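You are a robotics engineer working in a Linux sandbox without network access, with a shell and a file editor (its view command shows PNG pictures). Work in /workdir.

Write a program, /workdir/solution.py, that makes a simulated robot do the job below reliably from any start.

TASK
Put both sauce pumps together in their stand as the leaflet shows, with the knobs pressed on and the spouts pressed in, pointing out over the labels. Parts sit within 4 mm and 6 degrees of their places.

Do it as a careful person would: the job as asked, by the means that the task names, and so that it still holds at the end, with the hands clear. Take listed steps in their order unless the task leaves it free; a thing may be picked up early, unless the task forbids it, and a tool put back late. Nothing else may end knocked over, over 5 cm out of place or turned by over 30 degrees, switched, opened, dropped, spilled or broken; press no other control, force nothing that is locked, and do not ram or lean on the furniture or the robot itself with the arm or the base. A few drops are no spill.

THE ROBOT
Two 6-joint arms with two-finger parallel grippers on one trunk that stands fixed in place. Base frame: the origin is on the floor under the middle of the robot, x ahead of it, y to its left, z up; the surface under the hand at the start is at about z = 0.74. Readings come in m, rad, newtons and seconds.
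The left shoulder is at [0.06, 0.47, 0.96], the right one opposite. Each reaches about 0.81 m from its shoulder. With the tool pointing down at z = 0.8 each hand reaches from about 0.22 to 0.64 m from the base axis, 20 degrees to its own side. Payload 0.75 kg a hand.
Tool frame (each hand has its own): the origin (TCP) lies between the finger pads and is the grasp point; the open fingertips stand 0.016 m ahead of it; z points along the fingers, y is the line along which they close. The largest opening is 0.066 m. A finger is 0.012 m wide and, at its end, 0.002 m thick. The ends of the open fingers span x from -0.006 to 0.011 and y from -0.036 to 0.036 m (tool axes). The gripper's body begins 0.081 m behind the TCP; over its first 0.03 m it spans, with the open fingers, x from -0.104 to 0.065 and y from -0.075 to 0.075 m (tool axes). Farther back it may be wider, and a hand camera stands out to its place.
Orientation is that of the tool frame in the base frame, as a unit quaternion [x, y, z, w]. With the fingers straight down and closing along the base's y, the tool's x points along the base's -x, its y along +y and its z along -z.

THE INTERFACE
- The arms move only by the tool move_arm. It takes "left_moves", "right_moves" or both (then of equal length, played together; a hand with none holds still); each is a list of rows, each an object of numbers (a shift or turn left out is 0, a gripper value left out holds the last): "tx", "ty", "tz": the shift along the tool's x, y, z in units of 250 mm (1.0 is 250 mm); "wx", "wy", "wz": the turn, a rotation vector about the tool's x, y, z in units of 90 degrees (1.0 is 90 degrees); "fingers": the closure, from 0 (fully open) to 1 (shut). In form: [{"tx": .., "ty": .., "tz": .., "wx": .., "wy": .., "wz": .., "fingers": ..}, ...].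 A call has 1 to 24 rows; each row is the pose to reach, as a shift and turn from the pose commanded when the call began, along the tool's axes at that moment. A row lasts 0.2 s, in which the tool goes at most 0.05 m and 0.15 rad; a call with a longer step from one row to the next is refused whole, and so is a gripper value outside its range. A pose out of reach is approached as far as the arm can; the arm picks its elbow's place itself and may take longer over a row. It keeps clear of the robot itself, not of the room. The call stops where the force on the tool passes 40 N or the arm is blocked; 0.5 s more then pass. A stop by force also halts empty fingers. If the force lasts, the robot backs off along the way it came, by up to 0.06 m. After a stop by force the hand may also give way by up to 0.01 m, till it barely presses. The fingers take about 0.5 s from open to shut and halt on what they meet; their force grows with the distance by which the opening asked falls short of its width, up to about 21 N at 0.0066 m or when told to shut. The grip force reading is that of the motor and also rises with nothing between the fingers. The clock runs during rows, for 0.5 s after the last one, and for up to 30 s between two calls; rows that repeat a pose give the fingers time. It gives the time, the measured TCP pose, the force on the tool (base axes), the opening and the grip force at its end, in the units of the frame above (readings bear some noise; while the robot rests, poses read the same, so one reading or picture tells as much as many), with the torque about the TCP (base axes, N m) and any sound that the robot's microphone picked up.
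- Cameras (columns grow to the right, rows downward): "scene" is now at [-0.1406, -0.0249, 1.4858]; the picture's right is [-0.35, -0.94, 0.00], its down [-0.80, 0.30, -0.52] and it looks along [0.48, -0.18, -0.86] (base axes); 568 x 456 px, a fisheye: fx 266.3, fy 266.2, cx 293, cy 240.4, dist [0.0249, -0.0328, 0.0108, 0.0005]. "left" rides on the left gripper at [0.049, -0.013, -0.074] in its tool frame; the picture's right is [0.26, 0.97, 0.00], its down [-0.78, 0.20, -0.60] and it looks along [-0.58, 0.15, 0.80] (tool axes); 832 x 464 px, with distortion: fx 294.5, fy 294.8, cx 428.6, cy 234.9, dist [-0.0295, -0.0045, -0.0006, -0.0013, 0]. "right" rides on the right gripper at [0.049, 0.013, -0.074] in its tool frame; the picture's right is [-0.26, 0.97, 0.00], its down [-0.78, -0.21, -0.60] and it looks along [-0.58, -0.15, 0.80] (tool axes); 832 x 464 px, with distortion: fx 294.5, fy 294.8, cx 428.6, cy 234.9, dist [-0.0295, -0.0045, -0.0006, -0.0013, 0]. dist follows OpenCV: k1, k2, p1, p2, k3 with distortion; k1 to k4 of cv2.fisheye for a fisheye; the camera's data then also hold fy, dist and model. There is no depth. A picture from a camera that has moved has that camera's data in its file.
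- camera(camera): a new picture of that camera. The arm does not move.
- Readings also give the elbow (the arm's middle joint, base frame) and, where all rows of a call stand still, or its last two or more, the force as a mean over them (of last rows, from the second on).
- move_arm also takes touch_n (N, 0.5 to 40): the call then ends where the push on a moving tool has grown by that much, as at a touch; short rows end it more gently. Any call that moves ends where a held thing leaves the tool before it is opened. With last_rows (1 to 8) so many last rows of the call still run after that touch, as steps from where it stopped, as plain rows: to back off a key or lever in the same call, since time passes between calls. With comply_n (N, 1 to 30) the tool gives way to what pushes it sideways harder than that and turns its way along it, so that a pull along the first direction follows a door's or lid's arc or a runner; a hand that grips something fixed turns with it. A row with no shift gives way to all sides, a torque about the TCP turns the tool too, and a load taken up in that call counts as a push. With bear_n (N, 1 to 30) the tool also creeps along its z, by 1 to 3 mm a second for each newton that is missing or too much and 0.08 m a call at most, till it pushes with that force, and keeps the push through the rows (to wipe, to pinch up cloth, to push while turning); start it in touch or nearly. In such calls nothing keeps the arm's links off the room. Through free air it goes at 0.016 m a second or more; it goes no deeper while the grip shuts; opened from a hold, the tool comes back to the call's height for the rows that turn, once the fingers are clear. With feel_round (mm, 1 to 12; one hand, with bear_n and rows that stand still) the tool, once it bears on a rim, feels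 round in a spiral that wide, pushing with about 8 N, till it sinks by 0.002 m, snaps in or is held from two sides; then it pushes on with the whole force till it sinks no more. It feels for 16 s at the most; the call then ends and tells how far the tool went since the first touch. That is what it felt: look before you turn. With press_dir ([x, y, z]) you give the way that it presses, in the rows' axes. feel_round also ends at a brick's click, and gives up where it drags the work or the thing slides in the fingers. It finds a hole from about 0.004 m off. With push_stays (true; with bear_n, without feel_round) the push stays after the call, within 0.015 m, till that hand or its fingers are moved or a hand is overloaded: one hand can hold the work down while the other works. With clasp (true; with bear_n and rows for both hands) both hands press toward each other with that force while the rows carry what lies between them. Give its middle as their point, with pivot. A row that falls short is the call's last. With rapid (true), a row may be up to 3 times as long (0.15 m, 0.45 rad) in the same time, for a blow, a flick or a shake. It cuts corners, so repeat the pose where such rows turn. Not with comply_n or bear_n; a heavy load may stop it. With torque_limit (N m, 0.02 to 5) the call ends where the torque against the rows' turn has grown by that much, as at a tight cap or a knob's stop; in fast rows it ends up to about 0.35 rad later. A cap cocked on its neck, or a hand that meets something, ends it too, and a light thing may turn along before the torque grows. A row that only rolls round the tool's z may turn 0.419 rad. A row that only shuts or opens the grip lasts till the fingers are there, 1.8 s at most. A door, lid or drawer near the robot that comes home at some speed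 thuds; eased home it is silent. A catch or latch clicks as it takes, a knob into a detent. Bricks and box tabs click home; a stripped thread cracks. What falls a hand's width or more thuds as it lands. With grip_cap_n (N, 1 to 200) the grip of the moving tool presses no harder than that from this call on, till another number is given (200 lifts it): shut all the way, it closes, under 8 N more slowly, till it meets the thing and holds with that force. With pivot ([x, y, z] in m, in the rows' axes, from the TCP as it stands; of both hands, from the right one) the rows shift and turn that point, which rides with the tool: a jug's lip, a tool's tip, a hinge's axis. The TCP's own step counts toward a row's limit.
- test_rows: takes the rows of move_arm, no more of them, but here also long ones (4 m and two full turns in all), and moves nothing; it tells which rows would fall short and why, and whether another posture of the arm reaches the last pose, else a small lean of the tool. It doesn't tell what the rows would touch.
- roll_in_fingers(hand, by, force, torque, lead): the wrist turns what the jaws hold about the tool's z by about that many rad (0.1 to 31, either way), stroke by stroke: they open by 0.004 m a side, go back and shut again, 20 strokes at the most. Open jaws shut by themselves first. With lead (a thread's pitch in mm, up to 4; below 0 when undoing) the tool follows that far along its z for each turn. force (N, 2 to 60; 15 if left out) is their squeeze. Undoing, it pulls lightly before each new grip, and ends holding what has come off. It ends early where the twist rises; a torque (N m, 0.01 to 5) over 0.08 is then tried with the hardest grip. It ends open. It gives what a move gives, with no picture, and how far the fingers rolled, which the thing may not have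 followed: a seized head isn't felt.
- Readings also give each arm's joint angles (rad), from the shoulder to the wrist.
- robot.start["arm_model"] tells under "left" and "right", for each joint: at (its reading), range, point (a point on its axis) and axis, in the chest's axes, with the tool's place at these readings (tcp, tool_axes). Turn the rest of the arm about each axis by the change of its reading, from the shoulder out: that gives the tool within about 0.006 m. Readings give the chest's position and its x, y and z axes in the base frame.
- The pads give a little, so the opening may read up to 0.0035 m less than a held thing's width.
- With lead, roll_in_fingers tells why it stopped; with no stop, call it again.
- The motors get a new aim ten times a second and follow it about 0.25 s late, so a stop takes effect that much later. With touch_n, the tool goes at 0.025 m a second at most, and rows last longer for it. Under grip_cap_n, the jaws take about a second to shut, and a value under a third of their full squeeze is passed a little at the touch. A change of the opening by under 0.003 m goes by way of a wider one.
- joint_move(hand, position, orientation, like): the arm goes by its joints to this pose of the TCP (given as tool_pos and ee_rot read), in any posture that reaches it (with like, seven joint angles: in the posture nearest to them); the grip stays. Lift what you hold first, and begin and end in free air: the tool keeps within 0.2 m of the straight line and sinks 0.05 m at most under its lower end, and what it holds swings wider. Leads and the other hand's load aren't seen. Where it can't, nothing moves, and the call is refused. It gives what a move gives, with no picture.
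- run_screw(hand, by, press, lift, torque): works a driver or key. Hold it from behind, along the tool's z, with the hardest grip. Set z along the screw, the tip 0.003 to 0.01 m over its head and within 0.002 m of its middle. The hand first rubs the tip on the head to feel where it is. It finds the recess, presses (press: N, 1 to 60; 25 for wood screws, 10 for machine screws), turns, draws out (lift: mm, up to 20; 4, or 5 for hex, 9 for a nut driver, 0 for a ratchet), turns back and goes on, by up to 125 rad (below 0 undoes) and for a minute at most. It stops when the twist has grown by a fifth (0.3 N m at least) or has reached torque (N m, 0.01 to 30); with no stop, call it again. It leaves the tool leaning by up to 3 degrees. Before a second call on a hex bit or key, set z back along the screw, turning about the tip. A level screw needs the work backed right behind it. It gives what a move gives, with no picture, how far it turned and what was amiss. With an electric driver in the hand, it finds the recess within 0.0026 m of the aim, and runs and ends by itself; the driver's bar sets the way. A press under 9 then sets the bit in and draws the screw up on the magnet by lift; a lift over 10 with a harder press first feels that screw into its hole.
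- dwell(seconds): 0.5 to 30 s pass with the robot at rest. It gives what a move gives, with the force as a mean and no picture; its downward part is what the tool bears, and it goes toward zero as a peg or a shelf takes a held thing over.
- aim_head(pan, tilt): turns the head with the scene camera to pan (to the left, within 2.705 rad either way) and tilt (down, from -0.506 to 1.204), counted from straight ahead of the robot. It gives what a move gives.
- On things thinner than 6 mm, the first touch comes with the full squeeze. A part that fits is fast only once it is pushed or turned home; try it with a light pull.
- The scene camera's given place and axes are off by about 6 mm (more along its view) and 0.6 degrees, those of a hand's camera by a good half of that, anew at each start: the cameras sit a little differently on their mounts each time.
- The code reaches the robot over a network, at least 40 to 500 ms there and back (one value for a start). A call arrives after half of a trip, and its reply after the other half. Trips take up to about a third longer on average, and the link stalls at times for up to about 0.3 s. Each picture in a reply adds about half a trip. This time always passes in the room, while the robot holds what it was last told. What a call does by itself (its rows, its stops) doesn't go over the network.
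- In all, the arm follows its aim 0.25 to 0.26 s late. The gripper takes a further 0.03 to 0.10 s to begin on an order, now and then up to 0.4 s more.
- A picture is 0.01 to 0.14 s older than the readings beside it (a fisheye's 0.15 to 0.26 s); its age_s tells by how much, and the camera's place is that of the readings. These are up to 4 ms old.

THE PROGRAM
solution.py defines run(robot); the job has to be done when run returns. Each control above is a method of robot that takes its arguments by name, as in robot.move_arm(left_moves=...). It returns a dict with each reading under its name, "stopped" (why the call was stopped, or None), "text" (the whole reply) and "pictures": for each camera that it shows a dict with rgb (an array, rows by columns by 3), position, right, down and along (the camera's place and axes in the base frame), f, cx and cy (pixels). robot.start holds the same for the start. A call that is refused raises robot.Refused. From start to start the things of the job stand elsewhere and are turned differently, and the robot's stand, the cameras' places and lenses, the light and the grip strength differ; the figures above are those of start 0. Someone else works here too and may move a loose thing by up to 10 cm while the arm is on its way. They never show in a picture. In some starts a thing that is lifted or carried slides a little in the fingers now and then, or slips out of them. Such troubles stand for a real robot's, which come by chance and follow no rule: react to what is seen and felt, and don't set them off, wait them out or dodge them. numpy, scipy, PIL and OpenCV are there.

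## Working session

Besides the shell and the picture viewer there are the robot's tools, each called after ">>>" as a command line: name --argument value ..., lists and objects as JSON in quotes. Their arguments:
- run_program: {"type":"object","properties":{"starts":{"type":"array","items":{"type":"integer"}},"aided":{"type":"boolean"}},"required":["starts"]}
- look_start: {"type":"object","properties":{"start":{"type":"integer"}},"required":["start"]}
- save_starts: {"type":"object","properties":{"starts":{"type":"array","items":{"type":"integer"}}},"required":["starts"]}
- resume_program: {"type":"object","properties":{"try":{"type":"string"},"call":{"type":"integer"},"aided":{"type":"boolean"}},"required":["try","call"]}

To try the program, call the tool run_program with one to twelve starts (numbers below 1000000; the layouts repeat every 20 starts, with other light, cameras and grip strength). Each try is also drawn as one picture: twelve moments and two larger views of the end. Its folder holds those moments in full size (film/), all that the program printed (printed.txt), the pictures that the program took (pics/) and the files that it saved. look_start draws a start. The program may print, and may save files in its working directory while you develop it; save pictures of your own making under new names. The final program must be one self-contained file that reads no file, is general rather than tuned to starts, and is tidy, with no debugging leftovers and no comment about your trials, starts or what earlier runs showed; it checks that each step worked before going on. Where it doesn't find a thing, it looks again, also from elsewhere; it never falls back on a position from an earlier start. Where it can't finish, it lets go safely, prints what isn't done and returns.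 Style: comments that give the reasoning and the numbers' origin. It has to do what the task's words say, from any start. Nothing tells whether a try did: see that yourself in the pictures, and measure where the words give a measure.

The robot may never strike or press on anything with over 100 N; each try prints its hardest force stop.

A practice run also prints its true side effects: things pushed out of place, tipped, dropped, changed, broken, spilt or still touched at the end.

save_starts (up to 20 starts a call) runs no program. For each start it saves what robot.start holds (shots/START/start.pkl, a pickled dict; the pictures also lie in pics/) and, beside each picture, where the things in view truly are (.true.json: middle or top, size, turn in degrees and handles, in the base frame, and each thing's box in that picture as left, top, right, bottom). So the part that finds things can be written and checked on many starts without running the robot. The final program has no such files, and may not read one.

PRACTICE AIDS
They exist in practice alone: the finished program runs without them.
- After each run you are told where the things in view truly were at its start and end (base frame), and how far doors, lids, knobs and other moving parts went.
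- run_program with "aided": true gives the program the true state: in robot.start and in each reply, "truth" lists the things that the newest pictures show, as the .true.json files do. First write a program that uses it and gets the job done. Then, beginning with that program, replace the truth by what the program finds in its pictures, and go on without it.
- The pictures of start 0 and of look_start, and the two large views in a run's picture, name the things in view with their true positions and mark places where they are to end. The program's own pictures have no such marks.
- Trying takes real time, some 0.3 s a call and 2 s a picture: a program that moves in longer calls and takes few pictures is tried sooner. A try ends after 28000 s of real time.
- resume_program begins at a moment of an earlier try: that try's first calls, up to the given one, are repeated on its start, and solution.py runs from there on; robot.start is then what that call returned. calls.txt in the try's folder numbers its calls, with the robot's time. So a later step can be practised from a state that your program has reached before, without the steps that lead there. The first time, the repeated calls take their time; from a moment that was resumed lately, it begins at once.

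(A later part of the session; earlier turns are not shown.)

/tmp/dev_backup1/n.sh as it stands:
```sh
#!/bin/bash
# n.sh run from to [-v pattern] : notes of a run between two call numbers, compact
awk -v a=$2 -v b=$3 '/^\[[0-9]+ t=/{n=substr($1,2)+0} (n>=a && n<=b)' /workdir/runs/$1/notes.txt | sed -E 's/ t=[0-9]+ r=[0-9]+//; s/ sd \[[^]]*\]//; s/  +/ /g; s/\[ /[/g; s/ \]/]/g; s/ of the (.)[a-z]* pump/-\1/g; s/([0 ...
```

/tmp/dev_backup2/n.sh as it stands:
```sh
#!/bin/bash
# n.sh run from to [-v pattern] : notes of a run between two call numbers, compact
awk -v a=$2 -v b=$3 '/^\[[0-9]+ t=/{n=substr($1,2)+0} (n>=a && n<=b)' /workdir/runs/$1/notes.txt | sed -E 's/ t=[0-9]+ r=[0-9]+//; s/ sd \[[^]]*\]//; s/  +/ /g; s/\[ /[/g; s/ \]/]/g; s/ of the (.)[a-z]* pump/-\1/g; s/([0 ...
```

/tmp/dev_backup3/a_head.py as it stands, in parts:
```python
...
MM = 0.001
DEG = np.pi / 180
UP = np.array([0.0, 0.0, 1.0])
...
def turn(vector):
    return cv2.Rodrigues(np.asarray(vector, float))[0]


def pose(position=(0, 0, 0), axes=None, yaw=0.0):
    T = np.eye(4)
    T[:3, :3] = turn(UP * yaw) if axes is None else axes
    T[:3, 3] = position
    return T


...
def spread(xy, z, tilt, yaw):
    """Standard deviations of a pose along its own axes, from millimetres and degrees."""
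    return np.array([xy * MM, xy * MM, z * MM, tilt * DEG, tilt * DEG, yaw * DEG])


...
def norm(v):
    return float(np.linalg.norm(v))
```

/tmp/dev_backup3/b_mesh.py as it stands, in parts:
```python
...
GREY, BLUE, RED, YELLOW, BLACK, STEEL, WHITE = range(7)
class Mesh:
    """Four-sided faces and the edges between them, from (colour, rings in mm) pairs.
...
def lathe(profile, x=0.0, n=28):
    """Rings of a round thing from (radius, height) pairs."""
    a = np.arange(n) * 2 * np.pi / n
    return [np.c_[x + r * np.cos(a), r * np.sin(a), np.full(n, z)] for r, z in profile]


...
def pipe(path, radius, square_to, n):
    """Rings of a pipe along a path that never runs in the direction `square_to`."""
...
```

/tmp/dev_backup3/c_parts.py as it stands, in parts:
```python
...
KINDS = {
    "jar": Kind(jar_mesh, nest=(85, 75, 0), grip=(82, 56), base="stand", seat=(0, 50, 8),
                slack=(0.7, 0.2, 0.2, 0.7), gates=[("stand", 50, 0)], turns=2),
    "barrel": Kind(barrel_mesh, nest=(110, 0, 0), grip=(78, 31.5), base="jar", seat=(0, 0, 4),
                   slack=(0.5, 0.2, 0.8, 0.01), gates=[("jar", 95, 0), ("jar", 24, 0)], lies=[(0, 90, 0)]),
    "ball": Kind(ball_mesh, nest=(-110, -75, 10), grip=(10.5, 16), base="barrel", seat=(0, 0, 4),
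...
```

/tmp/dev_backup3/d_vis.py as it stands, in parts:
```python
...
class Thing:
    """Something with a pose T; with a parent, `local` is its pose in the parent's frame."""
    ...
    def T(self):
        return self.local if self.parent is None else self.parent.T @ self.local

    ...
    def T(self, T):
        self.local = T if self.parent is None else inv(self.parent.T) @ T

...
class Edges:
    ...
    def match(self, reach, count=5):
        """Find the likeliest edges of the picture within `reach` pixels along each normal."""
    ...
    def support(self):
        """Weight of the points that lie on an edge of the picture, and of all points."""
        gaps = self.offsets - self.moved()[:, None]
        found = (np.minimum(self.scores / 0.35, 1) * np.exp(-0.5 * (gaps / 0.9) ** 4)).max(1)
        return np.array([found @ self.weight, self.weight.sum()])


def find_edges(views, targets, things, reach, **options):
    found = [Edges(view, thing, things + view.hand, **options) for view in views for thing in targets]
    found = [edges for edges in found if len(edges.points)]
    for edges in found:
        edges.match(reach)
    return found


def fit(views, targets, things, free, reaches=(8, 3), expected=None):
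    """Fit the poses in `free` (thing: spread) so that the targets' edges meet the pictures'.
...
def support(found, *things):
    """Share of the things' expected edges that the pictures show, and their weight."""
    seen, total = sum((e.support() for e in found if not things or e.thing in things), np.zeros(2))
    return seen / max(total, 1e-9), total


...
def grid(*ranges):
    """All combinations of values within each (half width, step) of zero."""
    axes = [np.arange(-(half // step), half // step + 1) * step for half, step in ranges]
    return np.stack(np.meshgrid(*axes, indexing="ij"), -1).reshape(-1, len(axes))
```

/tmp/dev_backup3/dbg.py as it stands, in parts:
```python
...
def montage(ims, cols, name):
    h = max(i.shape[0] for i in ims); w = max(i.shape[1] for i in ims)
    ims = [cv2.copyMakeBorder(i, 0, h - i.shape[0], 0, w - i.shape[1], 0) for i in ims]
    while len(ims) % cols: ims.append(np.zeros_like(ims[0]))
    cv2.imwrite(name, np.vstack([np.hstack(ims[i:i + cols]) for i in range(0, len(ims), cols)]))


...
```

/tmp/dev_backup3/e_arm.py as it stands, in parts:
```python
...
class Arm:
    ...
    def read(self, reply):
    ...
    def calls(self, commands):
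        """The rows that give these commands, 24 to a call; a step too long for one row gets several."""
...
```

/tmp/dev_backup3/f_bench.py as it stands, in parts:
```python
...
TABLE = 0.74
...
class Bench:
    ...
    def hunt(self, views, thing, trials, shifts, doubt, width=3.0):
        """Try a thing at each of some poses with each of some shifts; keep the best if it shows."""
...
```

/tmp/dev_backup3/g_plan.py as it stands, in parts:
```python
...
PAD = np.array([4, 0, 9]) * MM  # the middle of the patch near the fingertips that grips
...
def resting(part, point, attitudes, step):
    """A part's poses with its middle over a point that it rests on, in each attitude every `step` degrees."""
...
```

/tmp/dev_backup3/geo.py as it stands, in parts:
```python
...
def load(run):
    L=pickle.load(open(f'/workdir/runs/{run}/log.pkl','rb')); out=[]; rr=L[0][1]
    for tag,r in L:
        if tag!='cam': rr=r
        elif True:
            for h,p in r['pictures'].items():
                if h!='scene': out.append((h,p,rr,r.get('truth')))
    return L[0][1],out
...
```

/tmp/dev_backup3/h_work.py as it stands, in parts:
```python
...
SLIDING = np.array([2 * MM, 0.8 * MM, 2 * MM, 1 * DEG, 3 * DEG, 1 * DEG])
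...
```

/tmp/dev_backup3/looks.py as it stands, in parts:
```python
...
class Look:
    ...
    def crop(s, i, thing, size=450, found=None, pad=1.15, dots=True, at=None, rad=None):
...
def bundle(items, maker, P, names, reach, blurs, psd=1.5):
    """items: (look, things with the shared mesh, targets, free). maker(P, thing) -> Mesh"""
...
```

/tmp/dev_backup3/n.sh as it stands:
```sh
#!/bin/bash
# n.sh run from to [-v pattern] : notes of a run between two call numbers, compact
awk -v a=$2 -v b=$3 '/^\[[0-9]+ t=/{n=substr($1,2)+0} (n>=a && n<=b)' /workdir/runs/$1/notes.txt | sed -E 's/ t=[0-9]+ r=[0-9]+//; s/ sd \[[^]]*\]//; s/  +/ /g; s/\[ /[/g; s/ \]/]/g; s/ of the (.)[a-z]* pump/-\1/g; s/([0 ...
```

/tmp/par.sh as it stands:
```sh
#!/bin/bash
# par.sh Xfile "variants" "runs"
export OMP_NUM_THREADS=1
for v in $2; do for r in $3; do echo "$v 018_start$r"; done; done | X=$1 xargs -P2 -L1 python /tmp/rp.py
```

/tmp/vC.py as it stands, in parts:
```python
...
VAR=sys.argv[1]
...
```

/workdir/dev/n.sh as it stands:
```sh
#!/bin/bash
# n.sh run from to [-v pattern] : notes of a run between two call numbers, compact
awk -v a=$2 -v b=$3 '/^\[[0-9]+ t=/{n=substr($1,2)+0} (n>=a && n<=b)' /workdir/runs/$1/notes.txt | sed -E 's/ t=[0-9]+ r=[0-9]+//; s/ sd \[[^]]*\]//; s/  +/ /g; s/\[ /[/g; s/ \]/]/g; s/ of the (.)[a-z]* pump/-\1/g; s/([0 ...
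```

View /workdir/m1.png

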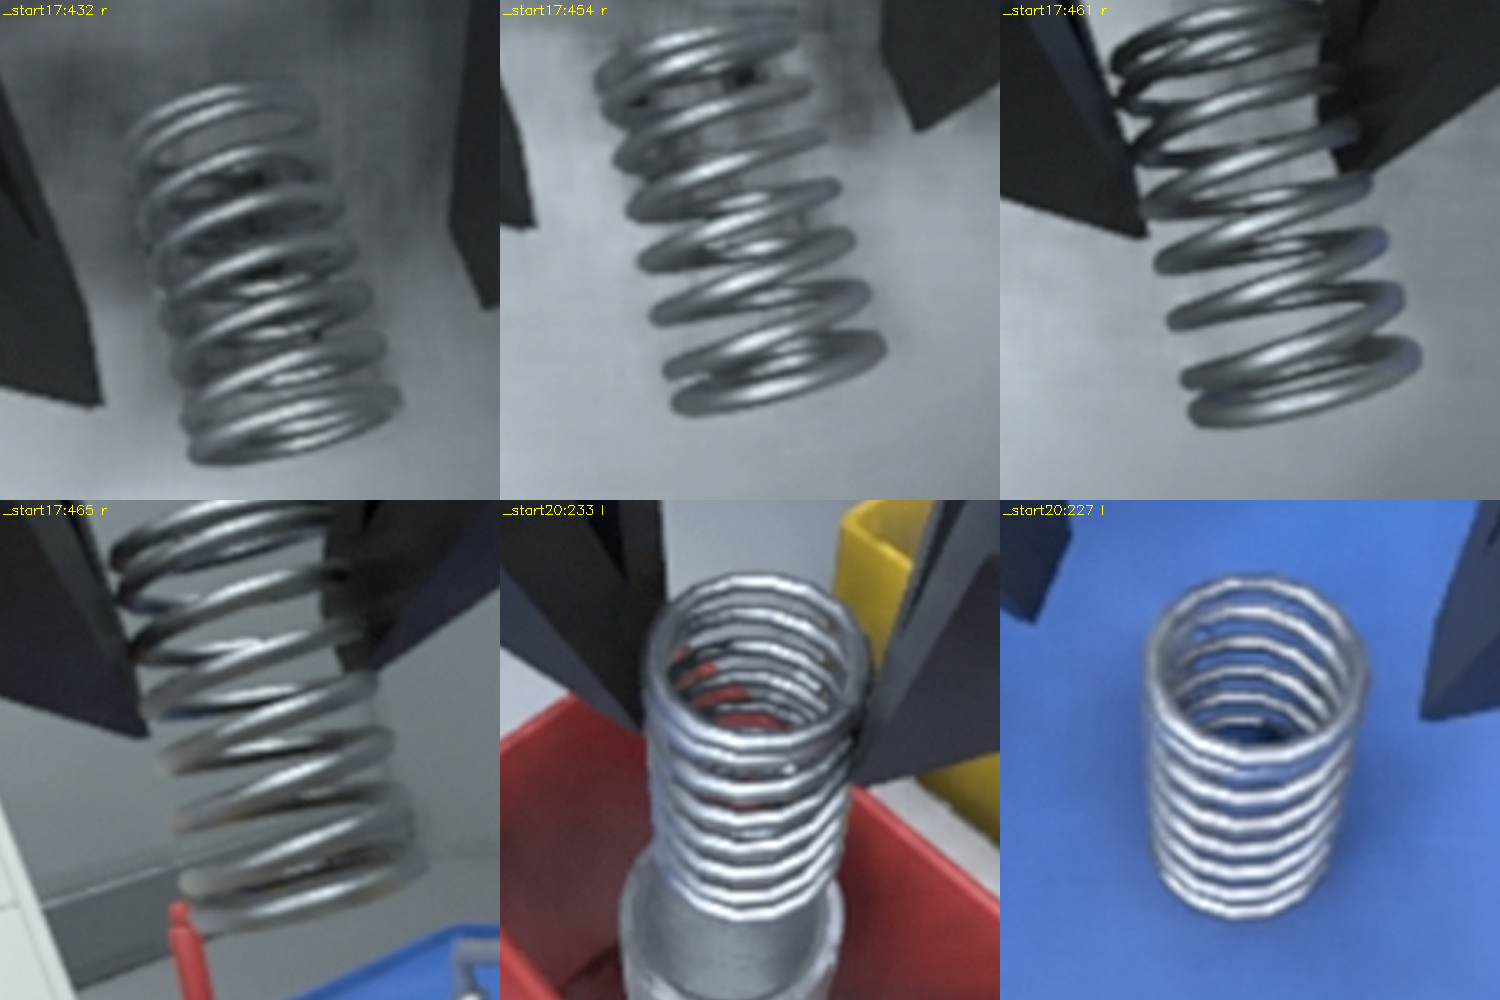

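```bash
cd /workdir/dev; export OMP_NUM_THREADS=1; cat > /tmp/sp.py <<'E'
exec(open('/workdir/dev/looks.py').read())
import re
def maker(g,_):
    t=np.linspace(0,1,85); a=g.ph*0.1+2*np.pi*g.turns/10*t
    coil=np.c_[g.R*np.cos(a),g.R*np.sin(a),g.z0+(g.z1-g.z0)*t]
    rings=[lathe([(g.R2+g.r2*np.sin(b),z-g.r2*np.cos(b)) for b in np.linspace(0,2*np.pi,9)],n=20) for z in (g.za,g.zb)]
    return Mesh((STEEL,pipe(coil,g.r,UP,8)),*[(STEEL,r) for r in rings],crease=np.pi,grain=1)
items=[]
for s in (12,13,14,16,19,21):
    txt=open(f'/workdir/runs/018_start{s}/notes.txt').read()
    for col in ('red','yellow'):
        cs=[int(c) for c in re.findall(r'\[(\d+) t=[^\]]*\] +needed spring of the '+col,txt)][1:2]
        for c in cs:
            L=Look(f'018_start{s}',c); sp=L['spring '+col]; tray=sp.parent
            items.append((L,[sp],[tray,sp],{sp:spread(1,0.01,0.01,0.01),L.hands[0]:spread(1,1,0.3,0.3)}))
print(len(items))
P=dict(R=10.2,r=1.1,z0=1.1,z1=34.9,turns=60,ph=0,R2=10.2,r2=1.1,za=1.1,zb=34.9)
best=[]
for ph in np.arange(0,360,30):
    Q=P|{'ph':ph*DEG*10}; m=maker(type('g',(),Q),0); tot=np.zeros(2)
    for L,own,t,f in items:
        own[0].mesh=m
        for e in find_edges(L.views,own,L.things,3): tot+=e.support()
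    print(ph,round(tot[0]/tot[1],3),end='; ',flush=True); best.append((tot[0]/tot[1],ph))
P['ph']=max(best)[1]*DEG*10
for reach,bl in ((4,(2,1.5,1.2,1)),(3,(1.2,1,.8,.7)),(3,(1,.8,.7,.7))): bundle(items,maker,P,list(P),reach,bl)
montage([L.crop(0,own[0],size=380,pad=1.1) for L,own,t,f in items[:8]],4,'/workdir/m1.png')
E
python /tmp/sp.py
```

```text
12
0 0.447; 30 0.465; 60 0.475; 90 0.495; 120 0.506; 150 0.505; 180 0.503; 210 0.488; 240 0.482; 270 0.481; 300 0.466; 330 0.457; R=10.04(0.06) r=1.19(0.03) z0=2.43(0.59) z1=34.41(0.45) turns=60.00(0.11) ph=20.82(0.43) R2=10.34(0.06) r2=0.62(0.04) za=1.31(0.60) zb=34.14(0.43) | support 0.665 all 0.739
R=10.07(0.05) r=1.18(0.03) z0=2.71(0.56) z1=34.39(0.42) turns=60.05(0.07) ph=20.55(0.31) R2=10.35(0.06) r2=0.59(0.03) za=0.88(0.57) zb=34.09(0.42) | support 0.689 all 0.757
R=10.13(0.05) r=1.14(0.03) z0=2.82(0.56) z1=34.29(0.42) turns=60.12(0.08) ph=20.07(0.32) R2=10.35(0.06) r2=0.58(0.03) za=0.66(0.57) zb=34.03(0.42) | support 0.699 all 0.764
```

View /workdir/m1.png

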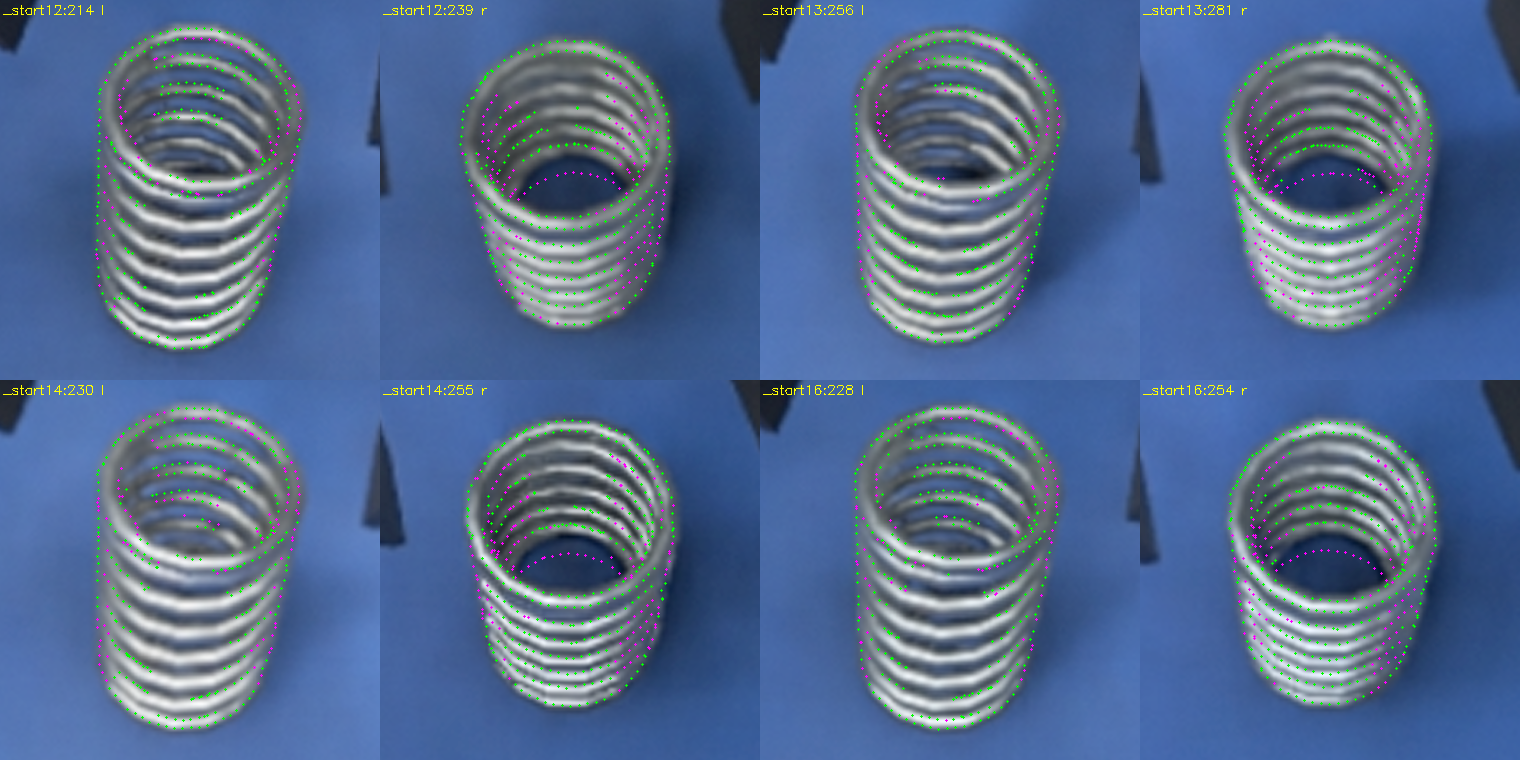

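```bash
cd /workdir/dev; export OMP_NUM_THREADS=1; python - <<'E'
s=open('/tmp/sp.py').read()
s=s.replace("print(len(items))","""for s in (12,13,14,16,19,21):
    txt=open(f'/workdir/runs/018_start{s}/notes.txt').read()
    for col in ('red','yellow'):
        for c in [int(c) for c in re.findall(r'\\[(\\d+) t=[^\\]]*\\] +needed stand [^\\n]*spring of the '+col,txt)][:1]:
            L=Look(f'018_start{s}',c,prior=True); sp=L['spring '+col]; g=sp.parent; L2=Look(f'018_start{s}',c)
            for t,u in zip(L.all,L2.all):
                if t is not g: t.local=u.local
            items.insert(0,(L,[sp],[sp],{g:spread(1,1,2,0.01)}))
""")
s=s[:s.index("P=dict")]+"""P=dict(R=10.2,r=1.1,z0=1.2,z1=34.8,turns=60,ph=15.7,R2=10.2,r2=1.0,za=1.2,zb=34.8)
for names,reach,bl in (([],6,(3,2,1.5,1.2)),([],3,(1.2,1,.8,.7)),(['R','r','z0','z1','R2','r2','za','zb'],3,(1.2,1,.8,.7)),(list(P),3,(1,.8,.7,.7)),(list(P),3,(1,.8,.7,.7))): bundle(items,maker,P,names,reach,bl)
montage([L.crop(i,own[0],size=380,pad=1.1) for L,own,t,f in items[:6] for i in (0,1)],4,'/workdir/m1.png')
"""
open('/tmp/sp2.py','w').write(s)
E
python /tmp/sp2.py;  cat /tmp/p2.txt | cut -c1-170
```

```text
 | support 0.495 all 0.580
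 | support 0.530 all 0.610
R=10.22(0.02) r=1.21(0.01) z0=1.01(0.19) z1=33.61(0.20) R2=10.42(0.03) r2=0.68(0.02) za=0.21(0.21) zb=33.68(0.19) | support 0.588 all 0.654
R=10.21(0.02) r=1.24(0.02) z0=1.17(0.19) z1=33.40(0.19) turns=60.01(0.05) ph=15.68(0.20) R2=10.46(0.03) r2=0.58(0.02) za=-0.09(0.22) zb=33.52(0.19) | support 0.622 all 0.682
R=10.20(0.02) r=1.25(0.02) z0=1.23(0.19) z1=33.47(0.19) turns=60.05(0.05) ph=15.58(0.20) R2=10.46(0.03) r2=0.55(0.02) za=-0.11(0.21) zb=33.53(0.19) | support 0.628 all 0.686
A 018_start10 10 lat rms 0.78 z rms 0.26 >2: [] [] 37
A 018_start12 12 lat rms 0.84 z rms 0.64 >2: [] [] 43
A 018_start13 10 lat rms 1.36 z rms 0.50 >2: ['369lid:2.4'] [] 33
A 018_start14 10 lat rms 0.81 z rms 0.49 >2: [] [] 32
A 018_start18 10 lat rms 1.24 z rms 0.33 >2: [] [] 29
A 018_start16 16 lat rms 1.31 z rms 0.57 >2: ['391lid:2.8'] [] 39
A 018_start19 10 lat rms 0.97 z rms 0.49 >2: [] [] 27
A 018_start21 10 lat rms 1.01 z rms 0.57 >2: [] [] 27
D 018_start10 10 lat rms 0.79 z rms 0.26 >2: [] [] 38
D 018_start12 12 lat rms 0.91 z rms 0.57 >2: [] [] 39
D 018_start13 10 lat rms 1.39 z rms 0.46 >2: ['369lid:2.4', '372lid:2.1'] [] 34
D 018_start14 10 lat rms 0.78 z rms 0.47 >2: [] [] 38
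```

View /workdir/m1.png

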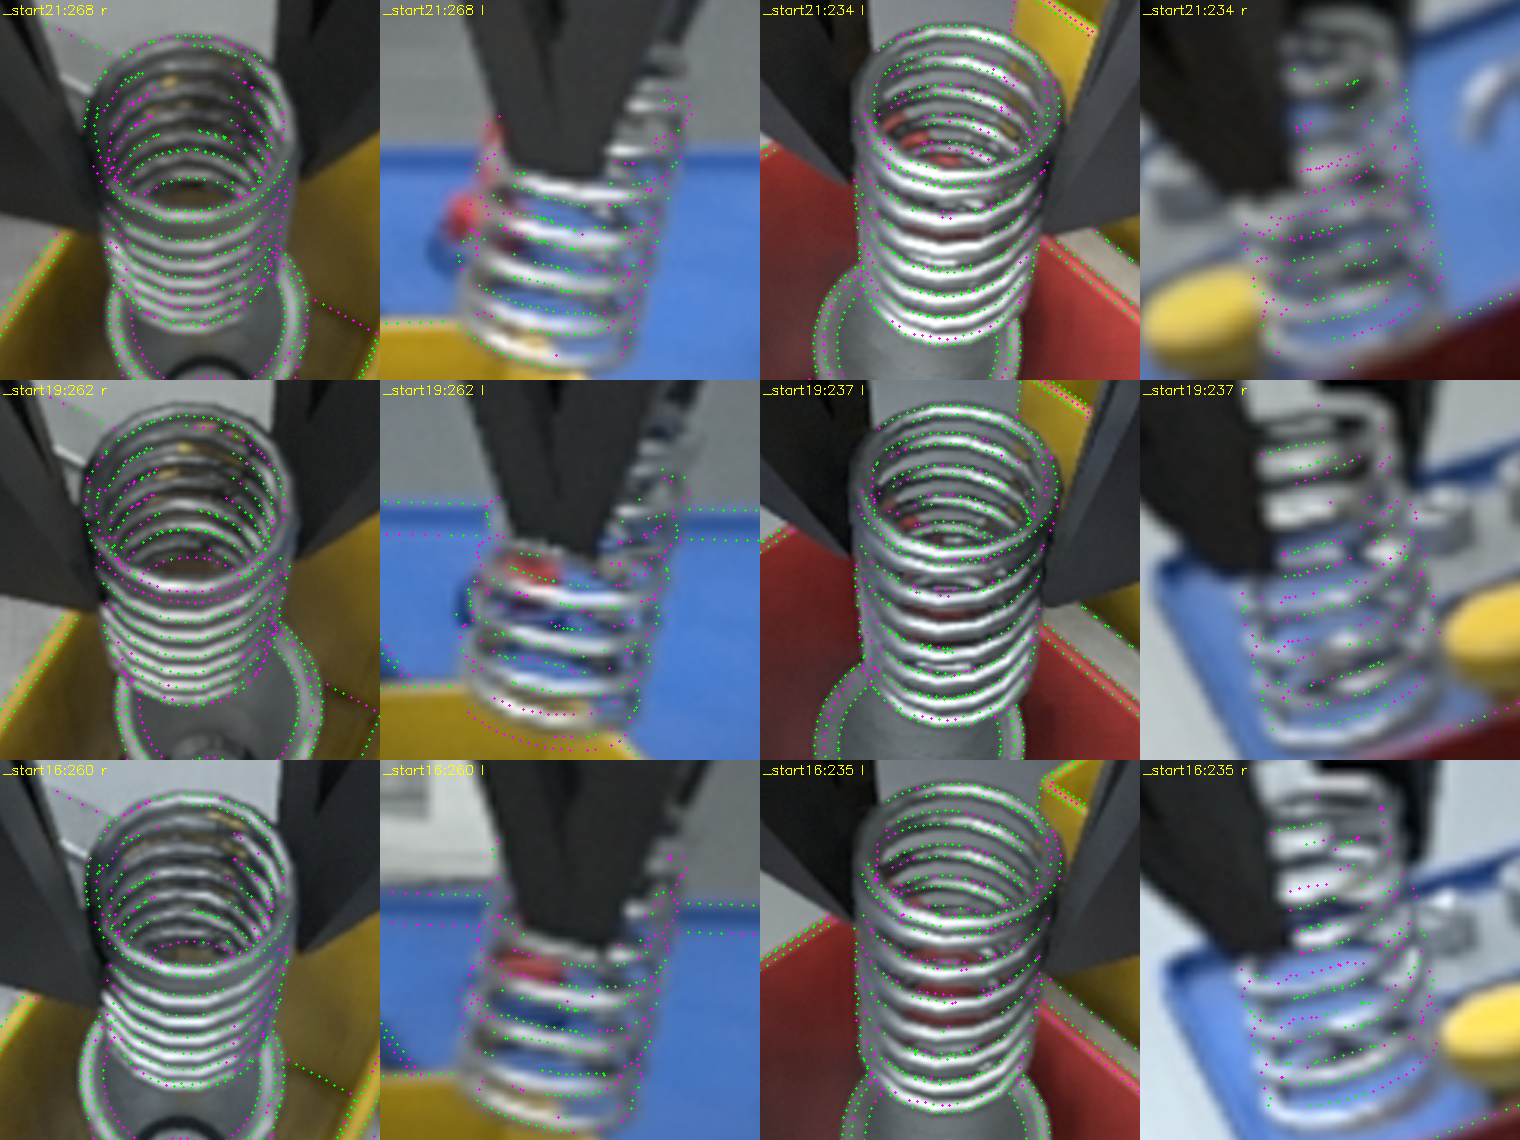

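```bash
cd /workdir/dev; export OMP_NUM_THREADS=1; cat > /tmp/sp3.py <<'E'
exec(open('/workdir/dev/looks.py').read())
def mk(r,r2):
    t=np.linspace(0,1,85); a=np.pi/2+12*np.pi*t
    coil=np.c_[10.25*np.cos(a),10.25*np.sin(a),1.25+33.5*t]
    rings=[lathe([(10.25+r2*np.sin(b),z-r2*np.cos(b)) for b in np.linspace(0,2*np.pi,7)],n=20) for z in (1.25,34.75)]
    return Mesh((STEEL,pipe(coil,r,UP,6)),*[(STEEL,q) for q in rings],crease=np.pi,grain=1)
def cyl(): return Mesh((STEEL,lathe([(9.2,0),(11.3,0),(11.3,36),(9.2,36),(9.2,0)])))
for name,m in (('old',None),('1.25/1.25',mk(1.25,1.25)),('1.2/0.7',mk(1.2,.7)),('cyl',cyl())):
  print(name)
  for run,c0,c,true in (('018_start17',None,309,30),('018_start17',None,347,45),('018_start17',None,385,57),('018_start20',None,258,0),('018_start21',None,268,0),('018_start14',None,261,0)):
    L=Look(run,c); sp=L['spring yellow']; g=sp.parent; g.local=pose(PAD)
    if m: sp.mesh=m
    out=[]
    for sw in range(-60,61,15):
        g.local=pose(PAD,turn([0,sw*DEG,0]))
        found,_=fit(L.views,[sp],L.things,{g:SLIDING},(7,3)); out.append(support(found)[0])
    print('  ',run[-2:],c,true,(np.array(out)*100).astype(int),flush=True)
E
python /tmp/sp3.py;  tail -n +13 /tmp/p2.txt | cut -c1-170
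```

```text
old
   17 309 30 [16 20 18 23 32 33 32 28 23]
   17 347 45 [13 17 17 20 22 28 32 32 24]
   17 385 57 [15 12 18 20 20 21 25 35 24]
   20 258 0 [16 23 30 34 35 25 21 16 14]
   21 268 0 [14 20 32 31 35 30 19 19 13]
D 018_start18 10 lat rms 1.29 z rms 0.32 >2: [] [] 27Traceback (most recent call last):
  File "/tmp/sp3.py", line 11, in <module>
    L=Look(run,c); sp=L['spring yellow']; g=sp.parent; g.local=pose(PAD)
  File "<string>", line 21, in __init__
FileNotFoundError: [Errno 2] No such file or directory: '/workdir/runs/018_start14/look0261.pkl'
```

```bash
cd /workdir/dev; export OMP_NUM_THREADS=1; sed -i "s/('018_start14',None,261,0)/('018_start19',None,262,0)/; s/(('old',None),/(/" /tmp/sp3.py; python /tmp/sp3.py;  tail -n +13 /tmp/p2.txt | cut -c1-170
```

```text
1.25/1.25
   17 309 30 [20 24 23 26 29 35 31 22 19]
   17 347 45 [15 17 20 22 24 27 36 28 25]
   17 385 57 [17 14 17 21 17 23 23 39 29]
   20 258 0 [18 23 27 44 51 30 24 17 14]
   21 268 0 [17 21 28 35 45 31 24 18 13]
   19 262 0 [15 30 32 39 52 31 24 15 14]
1.2/0.7
   17 309 30 [18 21 24 26 31 36 32 23 20]
   17 347 45 [16 22 24 25 25 30 39 28 19]
   17 385 57 [17 14 15 19 22 26 22 42 28]
   20 258 0 [14 23 32 40 44 26 25 14 15]
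   21 268 0 [13 21 31 37 47 33 23 16 13]
   19 262 0 [15 29 29 41 46 32 22 15 12]
cyl
   17 309 30 [16 20 26 26 33 55 38 16 11]
   17 347 45 [21 23 24 24 22 23 42 27 18]
   17 385 57 [18 20 17 22 18 20 27 29 21]
   20 258 0 [22 23 31 48 65 47 33 13 17]
   21 268 0 [25 26 38 42 58 37 31 16 14]
   19 262 0 [23 29 45 43 68 37 38 22 23]
D 018_start18 10 lat rms 1.29 z rms 0.32 >2: [] [] 27
D 018_start16 16 lat rms 1.15 z rms 0.53 >2: [] [] 46
D 018_start19 10 lat rms 0.82 z rms 0.43 >2: [] [] 34
D 018_start21 10 lat rms 0.97 z rms 0.53 >2: [] [] 35
```

```bash
cat >> /tmp/vC.py <<'E'
def mk(r,r2):
    t=np.linspace(0,1,85); a=np.pi/2+12*np.pi*t
    coil=np.c_[10.25*np.cos(a),10.25*np.sin(a),1.25+33.5*t]
    rings=[lathe([(10.25+r2*np.sin(b),z-r2*np.cos(b)) for b in np.linspace(0,2*np.pi,7)],n=20) for z in (1.25,34.75)]
    return Mesh((STEEL,pipe(coil,r,UP,6)),*[(STEEL,q) for q in rings],crease=np.pi)
if 'h' in VAR: KINDS['spring'].mesh=lambda _: mk(1.25,1.25)
if 'c' in VAR: KINDS['spring'].mesh=lambda _: Mesh((STEEL,lathe([(9.2,0),(11.3,0),(11.3,36),(9.2,36),(9.2,0)])))
if 'r' in VAR: KINDS['spring'].mesh=lambda _: Mesh((STEEL,lathe([(10.25,0),(11.1,.4),(11.4,1.2),(11.4,34.8),(11.1,35.6),(10.25,36),(9.4,35.6),(9.1,34.8),(9.1,1.2),(9.4,.4),(10.25,0)])),crease=np.pi)
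E
sleep 500; tail -n +17 /tmp/p2.txt | cut -c1-170
```

```text
C 018_start10 10 lat rms 0.74 z rms 0.22 >2: [] [] 33
C 018_start12 12 lat rms 0.83 z rms 0.58 >2: [] [] 34
C 018_start13 10 lat rms 1.30 z rms 0.45 >2: ['369lid:2.4', '372lid:2.1'] [] 32
C 018_start14 10 lat rms 0.85 z rms 0.43 >2: [] [] 30
C 018_start18 10 lat rms 1.57 z rms 0.24 >2: ['470lid:2.4', '476lid:2.3', '480lid:2.1', '486lid:2.3'] [] 31
C 018_start16 16 lat rms 0.75 z rms 0.60 >2: [] [] 44
C 018_start19 10 lat rms 0.89 z rms 0.50 >2: [] [] 29
C 018_start21 10 lat rms 0.88 z rms 0.49 >2: [] [] 27
CD 018_start10 10 lat rms 0.72 z rms 0.23 >2: [] [] 26
CD 018_start12 12 lat rms 0.87 z rms 0.55 >2: [] [] 30
CD 018_start13 10 lat rms 1.49 z rms 0.48 >2: ['369lid:2.4', '372lid:2.0'] [] 27
CD 018_start14 10 lat rms 0.79 z rms 0.44 >2: [] [] 29
CD 018_start18 10 lat rms 1.35 z rms 0.27 >2: ['476lid:2.0', '480lid:2.0', '486lid:2.3'] [] 30
CD 018_start16 16 lat rms 0.74 z rms 0.60 >2: [] [] 46
CD 018_start19 10 lat rms 0.87 z rms 0.50 >2: [] [] 34
CD 018_start21 10 lat rms 0.87 z rms 0.48 >2: [] [] 32
```

```bash
ST=6,8 /tmp/par.sh /tmp/vC.py "CD CDh CDc CDr" "10 12 13 14 16 19 20 21" > /tmp/p3.txt 2>&1; cat > /tmp/rps.py <<'E'
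import pickle,sys,numpy as np,glob
np.set_printoptions(precision=2, suppress=True, linewidth=220)
for t in sys.argv[2:]:
    O=[o for f in glob.glob(f'/tmp/rp_{t}_018*.pkl') for o in pickle.load(open(f,'rb'))]; ok=[o for o in O if o[2] is not None and o[1]==sys.argv[1]]
    e=np.array([o[2] for o in ok]); lat=np.linalg.norm(e[:,:2],axis=1)
    print(t,len(ok),'mean',e.mean(0),'lat rms %.2f max %.1f z rms %.2f max %.1f tilt rms %.1f'%(np.sqrt((lat**2).mean()),lat.max(),np.sqrt((e[:,2]**2).mean()),abs(e[:,2]).max(),np.sqrt(np.mean([o[3]**2 for o in ok]))),[o[:2] for o in O if o[2] is None])
E
python /tmp/rps.py spring CD CDh CDc CDr
```

```text
CD 60 mean [0.38 0.22 0.49] lat rms 1.24 max 3.0 z rms 2.04 max 5.1 tilt rms 1.9 [(484, 'missing lid of the yellow pump')]
CDh 54 mean [0.52 0.26 0.22] lat rms 1.15 max 2.4 z rms 0.91 max 2.8 tilt rms 3.4 []
CDc 54 mean [-0.06  0.04 -0.14] lat rms 0.87 max 1.8 z rms 0.82 max 1.6 tilt rms 2.5 []
CDr 54 mean [-0.02  0.09  0.  ] lat rms 0.86 max 2.1 z rms 0.54 max 1.3 tilt rms 2.0 []
```

```bash
cd /workdir/dev; export OMP_NUM_THREADS=1; cat > /tmp/sp4.py <<'E'
exec(open('/workdir/dev/looks.py').read())
def note(*a): print('     ',*a)
def show(*a): pass
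def mk(r,r2):
    t=np.linspace(0,1,85); a=np.pi/2+12*np.pi*t
    coil=np.c_[10.25*np.cos(a),10.25*np.sin(a),1.25+33.5*t]
    rings=[lathe([(10.25+r2*np.sin(b),z-r2*np.cos(b)) for b in np.linspace(0,2*np.pi,7)],n=20) for z in (1.25,34.75)]
    return Mesh((STEEL,pipe(coil,r,UP,6)),*[(STEEL,q) for q in rings],crease=np.pi)
tube=Mesh((STEEL,lathe([(10.25,0),(11.1,.4),(11.4,1.2),(11.4,34.8),(11.1,35.6),(10.25,36),(9.4,35.6),(9.1,34.8),(9.1,1.2),(9.4,.4),(10.25,0)])),crease=np.pi)
class B(Bench):
    def __init__(s,L): s.L=L; s.trays={'left':L['left tray'],'right':L['right tray']}
    def things(s): return s.L.things
    def fixtures(s): return s.L.fixtures
ims=[]
for name,m in (('tube',tube),('helix',mk(1.25,1.25))):
  print(name)
  for run,c,true in (('018_start17',309,30),('018_start17',347,45),('018_start17',385,57),('018_start17',465,0),('018_start20',258,0),('018_start21',268,0)):
    L=Look(run,c); sp=L['spring yellow']; g=sp.parent; g.local=pose(PAD); sp.mesh=m; b=B(L)
    trials=[g.T@pose(axes=turn([0,s,0]))@sp.local for s in np.arange(-120,121,5)*DEG]; shifts=grid((0.016,0.001),(0,1),(0.02,0.001))@g.T[:3,:3].T
    print('  ',run[-2:],c,true,end=''); b.hunt(L.views,sp,trials,shifts,spread(1.5,1.5,3,3))
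  for run,c,at in (('018_start17',428,(320,-319)),('018_start17',449,(277,-343)),('018_start17',452,(277,-343)),('018_start17',430,(320,-319))):
    L=Look(run,c); b=B(L); sp=Thing('spring',m); L.things=[t for t in L.things if 'spring of the yellow' not in t.name]+[sp]; L.fixtures=[t for t in L.fixtures if 'spring of the yellow' not in t.name]+[sp]
    print('  ',run[-2:],c,at,end=''); b.hunt(L.views,sp,resting(sp,np.array([at[0]*MM-.02,at[1]*MM+.01,TABLE]),KINDS['spring'].lies,15),grid((0.044,0.002),(0.044,0.002),(0,1)),spread(2,1.5,3,6))
E
python /tmp/sp4.py | sed 's/  */ /g'; ./n.sh 018_start17 405 450 | grep -E "^\[(407|428|444|449)\] *all"; python - <<'E'
import pickle
L=pickle.load(open('/workdir/runs/018_start17/log.pkl','rb'))
for c,n,k,r in L:
    if c in (309,347,385,428,449,465): print(c,[(t['centre'],t['tilt'],t['yaw']) for t in r['truth'] if 'spring' in t['name'] and t['centre'][1]<-0.05],[t['centre'] for t in r['truth'] if 'stand' in t['name']])
E
```

```text
tube
 17 309 30 hunt spring of the yellow pump 49 trials [0.64 0.57 0.58 0.52 0.24 0.41 0.28 0.51] [ 382.23 -104.05 870.39] [28.56 12.2 ]
 17 347 45 hunt spring of the yellow pump 49 trials [0.53 0.51 0.47 0.12 0.46 0.12 0.15 0.22] [ 380.73 -110.54 873.44] [43.12 8.33]
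 17 385 57 hunt spring of the yellow pump 49 trials [0.41 0.5 0.42 0.35 0.48 0.35 0.17 0.16] [ 376.13 -104.5 878.64] [ 57.18 -15.22]
 17 465 0 hunt spring of the yellow pump 49 trials [0.19 0.2 0.21 0.21 0.2 0.25 0.23 0.24] [369.62 -81.45 869.85] [ 40.85 -31.39]
 20 258 0 hunt spring of the yellow pump 49 trials [0.46 0.61 0.31 0.26 0.25 0.3 0.39 0.14] [398.15 -94.48 865.4 ] [ 1.79 17.93]
 21 268 0 hunt spring of the yellow pump 49 trials [0.62 0.28 0.29 0.6 0.37 0.3 0.27 0.25] [405.1 -98.37 867.32] [ 2.51 15.69]
 17 428 (320, -319) hunt spring 24 trials [0.58 0.65 0.01 0.34 0.03 0. 0.41 0.25] [ 315.81 -318.86 750.2 ] [ 89.34 113.09]
 17 449 (277, -343) hunt spring 24 trials [0.62 0.55 0.25 0.27 0.31 0.27 0.13 0.19] [ 288.33 -303.02 749.99] [ 88.67 -53.93]
 17 452 (277, -343) hunt spring 24 trials [0.45 0.09 0.01 0.43 0.3 0.09 0.33 0.26] [ 287.95 -303.84 750.8 ] [91.63 80.19]
 17 430 (320, -319) hunt spring 24 trials [0.58 0.56 0.04 0.24 0.03 0.37 0.19 0.39] [ 316.32 -319.24 750.21] [ 88.92 -118.19]
helix
 17 309 30 hunt spring of the yellow pump 49 trials [0.37 0.37 0.29 0.33 0.29 0.3 0.24 0.17] [ 379.21 -105.66 869.24] [34.74 9.69]
 17 347 45 hunt spring of the yellow pump 49 trials [0.29 0.32 0.29 0.2 0.37 0.36 0.19 0.23] [ 378.97 -112.09 871.32] [41.61 9.33]
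 17 385 57 hunt spring of the yellow pump 49 trials [0.32 0.22 0.4 0.31 0.25 0.25 0.28 0.3 ] [ 373.56 -105.72 877.61] [ 60.16 -17.83]
 17 465 0 hunt spring of the yellow pump 49 trials [0.44 0.39 0.34 0.33 0.54 0.37 0.37 0.33] [381.21 -89.09 860.25] [ 2.01 -30.92]
 20 258 0 hunt spring of the yellow pump 49 trials [0.43 0.42 0.47 0.32 0.4 0.39 0.27 0.22] [399.11 -93.89 866. ] [ 4.32 17.49]
 21 268 0 hunt spring of the yellow pump 49 trials [0.29 0.4 0.23 0.26 0.4 0.18 0.41 0.37] [405.26 -97.85 858.46] [ 2.45 14.29]
 17 428 (320, -319) hunt spring 24 trials [0.66 0.57 0.36 0.34 0.27 0.36 0.2 0.21] [ 315.82 -318.59 750.06] [ 89.58 164.98]
 17 449 (277, -343) hunt spring 24 trials [0.5 0.31 0.16 0.08 0.18 0.14 0.14 0.35] [ 276.35 -345.68 750.31] [ 90.81 -44.19]
 17 452 (277, -343) hunt spring 24 trials [0.75 0.65 0.29 0.29 0.27 0.34 0.22 0.06] [ 288.07 -303.78 750.22] [ 89.66 -59.91]
 17 430 (320, -319) hunt spring 24 trials [0.56 0.43 0.27 0.31 0.25 0.09 0.26 0.01] [ 316.28 -319.16 750.69] [ 90.34 -25.95]
[444] all spring [301 -328 751] t90
309 [([0.407, -0.104, 0.887], 30, -62.0)] [[0.413, -0.048, 0.765]]
347 [([0.408, -0.109, 0.886], 45, -59.0)] [[0.413, -0.048, 0.765]]
385 [([0.408, -0.104, 0.888], 58, -71.0)] [[0.413, -0.048, 0.765]]
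428 [([0.316, -0.326, 0.751], 90, -90.0)] [[0.413, -0.048, 0.765]]
449 [([0.301, -0.328, 0.751], 90, -16.0)] [[0.413, -0.048, 0.765]]
465 [([0.401, -0.095, 0.886], 2, -104.0)] [[0.413, -0.048, 0.765]]
```

```bash
cat > /tmp/rt.py <<'E'
import re,sys,glob,collections
base={'jar':3,'barrel':5,'ball':3,'spring':3,'piston':3,'lid':5,'spout':2,'knob':2}; out=collections.defaultdict(list); tot=collections.Counter(); calls=[]
for f in sorted(sum([glob.glob(f'/workdir/runs/{r}_*/notes.txt') for r in sys.argv[1:]],[])):
    n=0;kind=None;c0=0
    for l in open(f):
        m=re.match(r'\[(\d+) t=(\d+) r=\d+\] *(.*)',l)
        if not m: continue
        b=m[3]
        if b.startswith('====='): kind=b.split()[1]; col=b.split()[4][0]
        if b.startswith('seen'): n+=1; c0=c0 or m[1]
        if b.startswith('above seat'):
            tot[kind]+=1
            if n>base[kind]: out[kind].append(f"{f.split('/')[3][9:]}{col}@{c0}+{n-base[kind]}")
            n=0;c0=0
        last=m
    calls.append((last[1],last[2]))
for k in base: print(k,tot[k],' '.join(out[k]))
print('calls/time',' '.join('/'.join(c) for c in calls))
E
python /tmp/rt.py 018; cd /workdir/dev; F='hand \[|needed|  all|truth|File|raise|\^\^|Traceback|self\.|return|Fitting|grip \[|run_path|^$'; ./n.sh 018_start16 385 415 "$F" | cut -c1-100
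```

```text
jar 24 
barrel 24 10r@126+9 15y@159+2
ball 24 11y@205+2 13r@208+2 15r@209+20 15y@316+2 17r@178+4 19y@207+2 20y@202+2 21y@203+2
spring 23 12y@245+2 15r@350+2 18y@283+18 19y@262+2 21r@234+2
piston 22 15y@442+9
lid 22 11y@380+21 12r@337+2 16r@343+2 16y@388+4 20y@379+2
spout 22 15r@584+4
knob 22 10r@533+9 11r@572+2 15y@696+9
calls/time 645/1094 652/1281 545/1008 574/1062 546/952 784/1289 574/1013 525/815 671/1090 553/957 552/986 547/1051
[385] lifted, gap 0.0226
[388] seen [-1.4 1.4 23.6] [1.0 0.0 0.4] pad [0.0 0.1 22.8]
[389] down 0.0 [0.4 0.8 2.3] [2.3 0.5 0.6]
[391] seen [0.4 0.1 9.3] [0.3 0.2 -0.0] pad [-0.0 0.1 22.8]
[392] down 10.9 [-0.2 1.4 12.6] [-0.4 0. 0.7]
[393] down 5.4 [-0.5 1.4 6.1] [0.8 1.5 0.6]
[394] down 0.0 [-0.3 1.2 2.1] [0.3 0.9 0.9]
[395] down 0.0 [-0.1 1.4 1.9] [0.2 0.9 1.5]
[398] seen [-1.2 4. -7.3] [-0.5 0.0 -0.1] pad [0.0 0.0 22.8]
[399] down 0.0 [-0.8 1.1 0.1] [0.3 0. -3.7]
[401] seen [-0.3 2.2 7.6] [-0.3 0.2 -0.3] pad [0.0 0.0 22.8]
[402] down 7.3 [0.4 1.6 8.6] [4.4 4.8 0.1]
[403] down 0.0 [0.4 0.6 1.2] [2.3 1.9 0.4]
[404] down 0.0 [-1.4 -0.7 -0.9] [-2.1 -2.3 -0.5]
[407] seen [-3.3 -1.2 -9.9] [-0.1 0.6 -0.0] pad [0.0 0.0 22.8]
[408] down 0.0 [-0.1 1.2 -0.0] [0.2 -0.4 -3.8]
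[410] seen [-0.1 1.3 7.0] [0.2 0.0 -0.2] pad [0.0 0.0 22.9]
[411] down 7.0 [-0.4 0.9 7.5] [0.7 0.4 1.1]
[412] down 0.0 [-0.7 0.8 1.1] [0.4 -0.3 0.3]
[413] down 0.0 [-1.5 -0.0 0.2] [-2.5 -2.2 -1.1]
```

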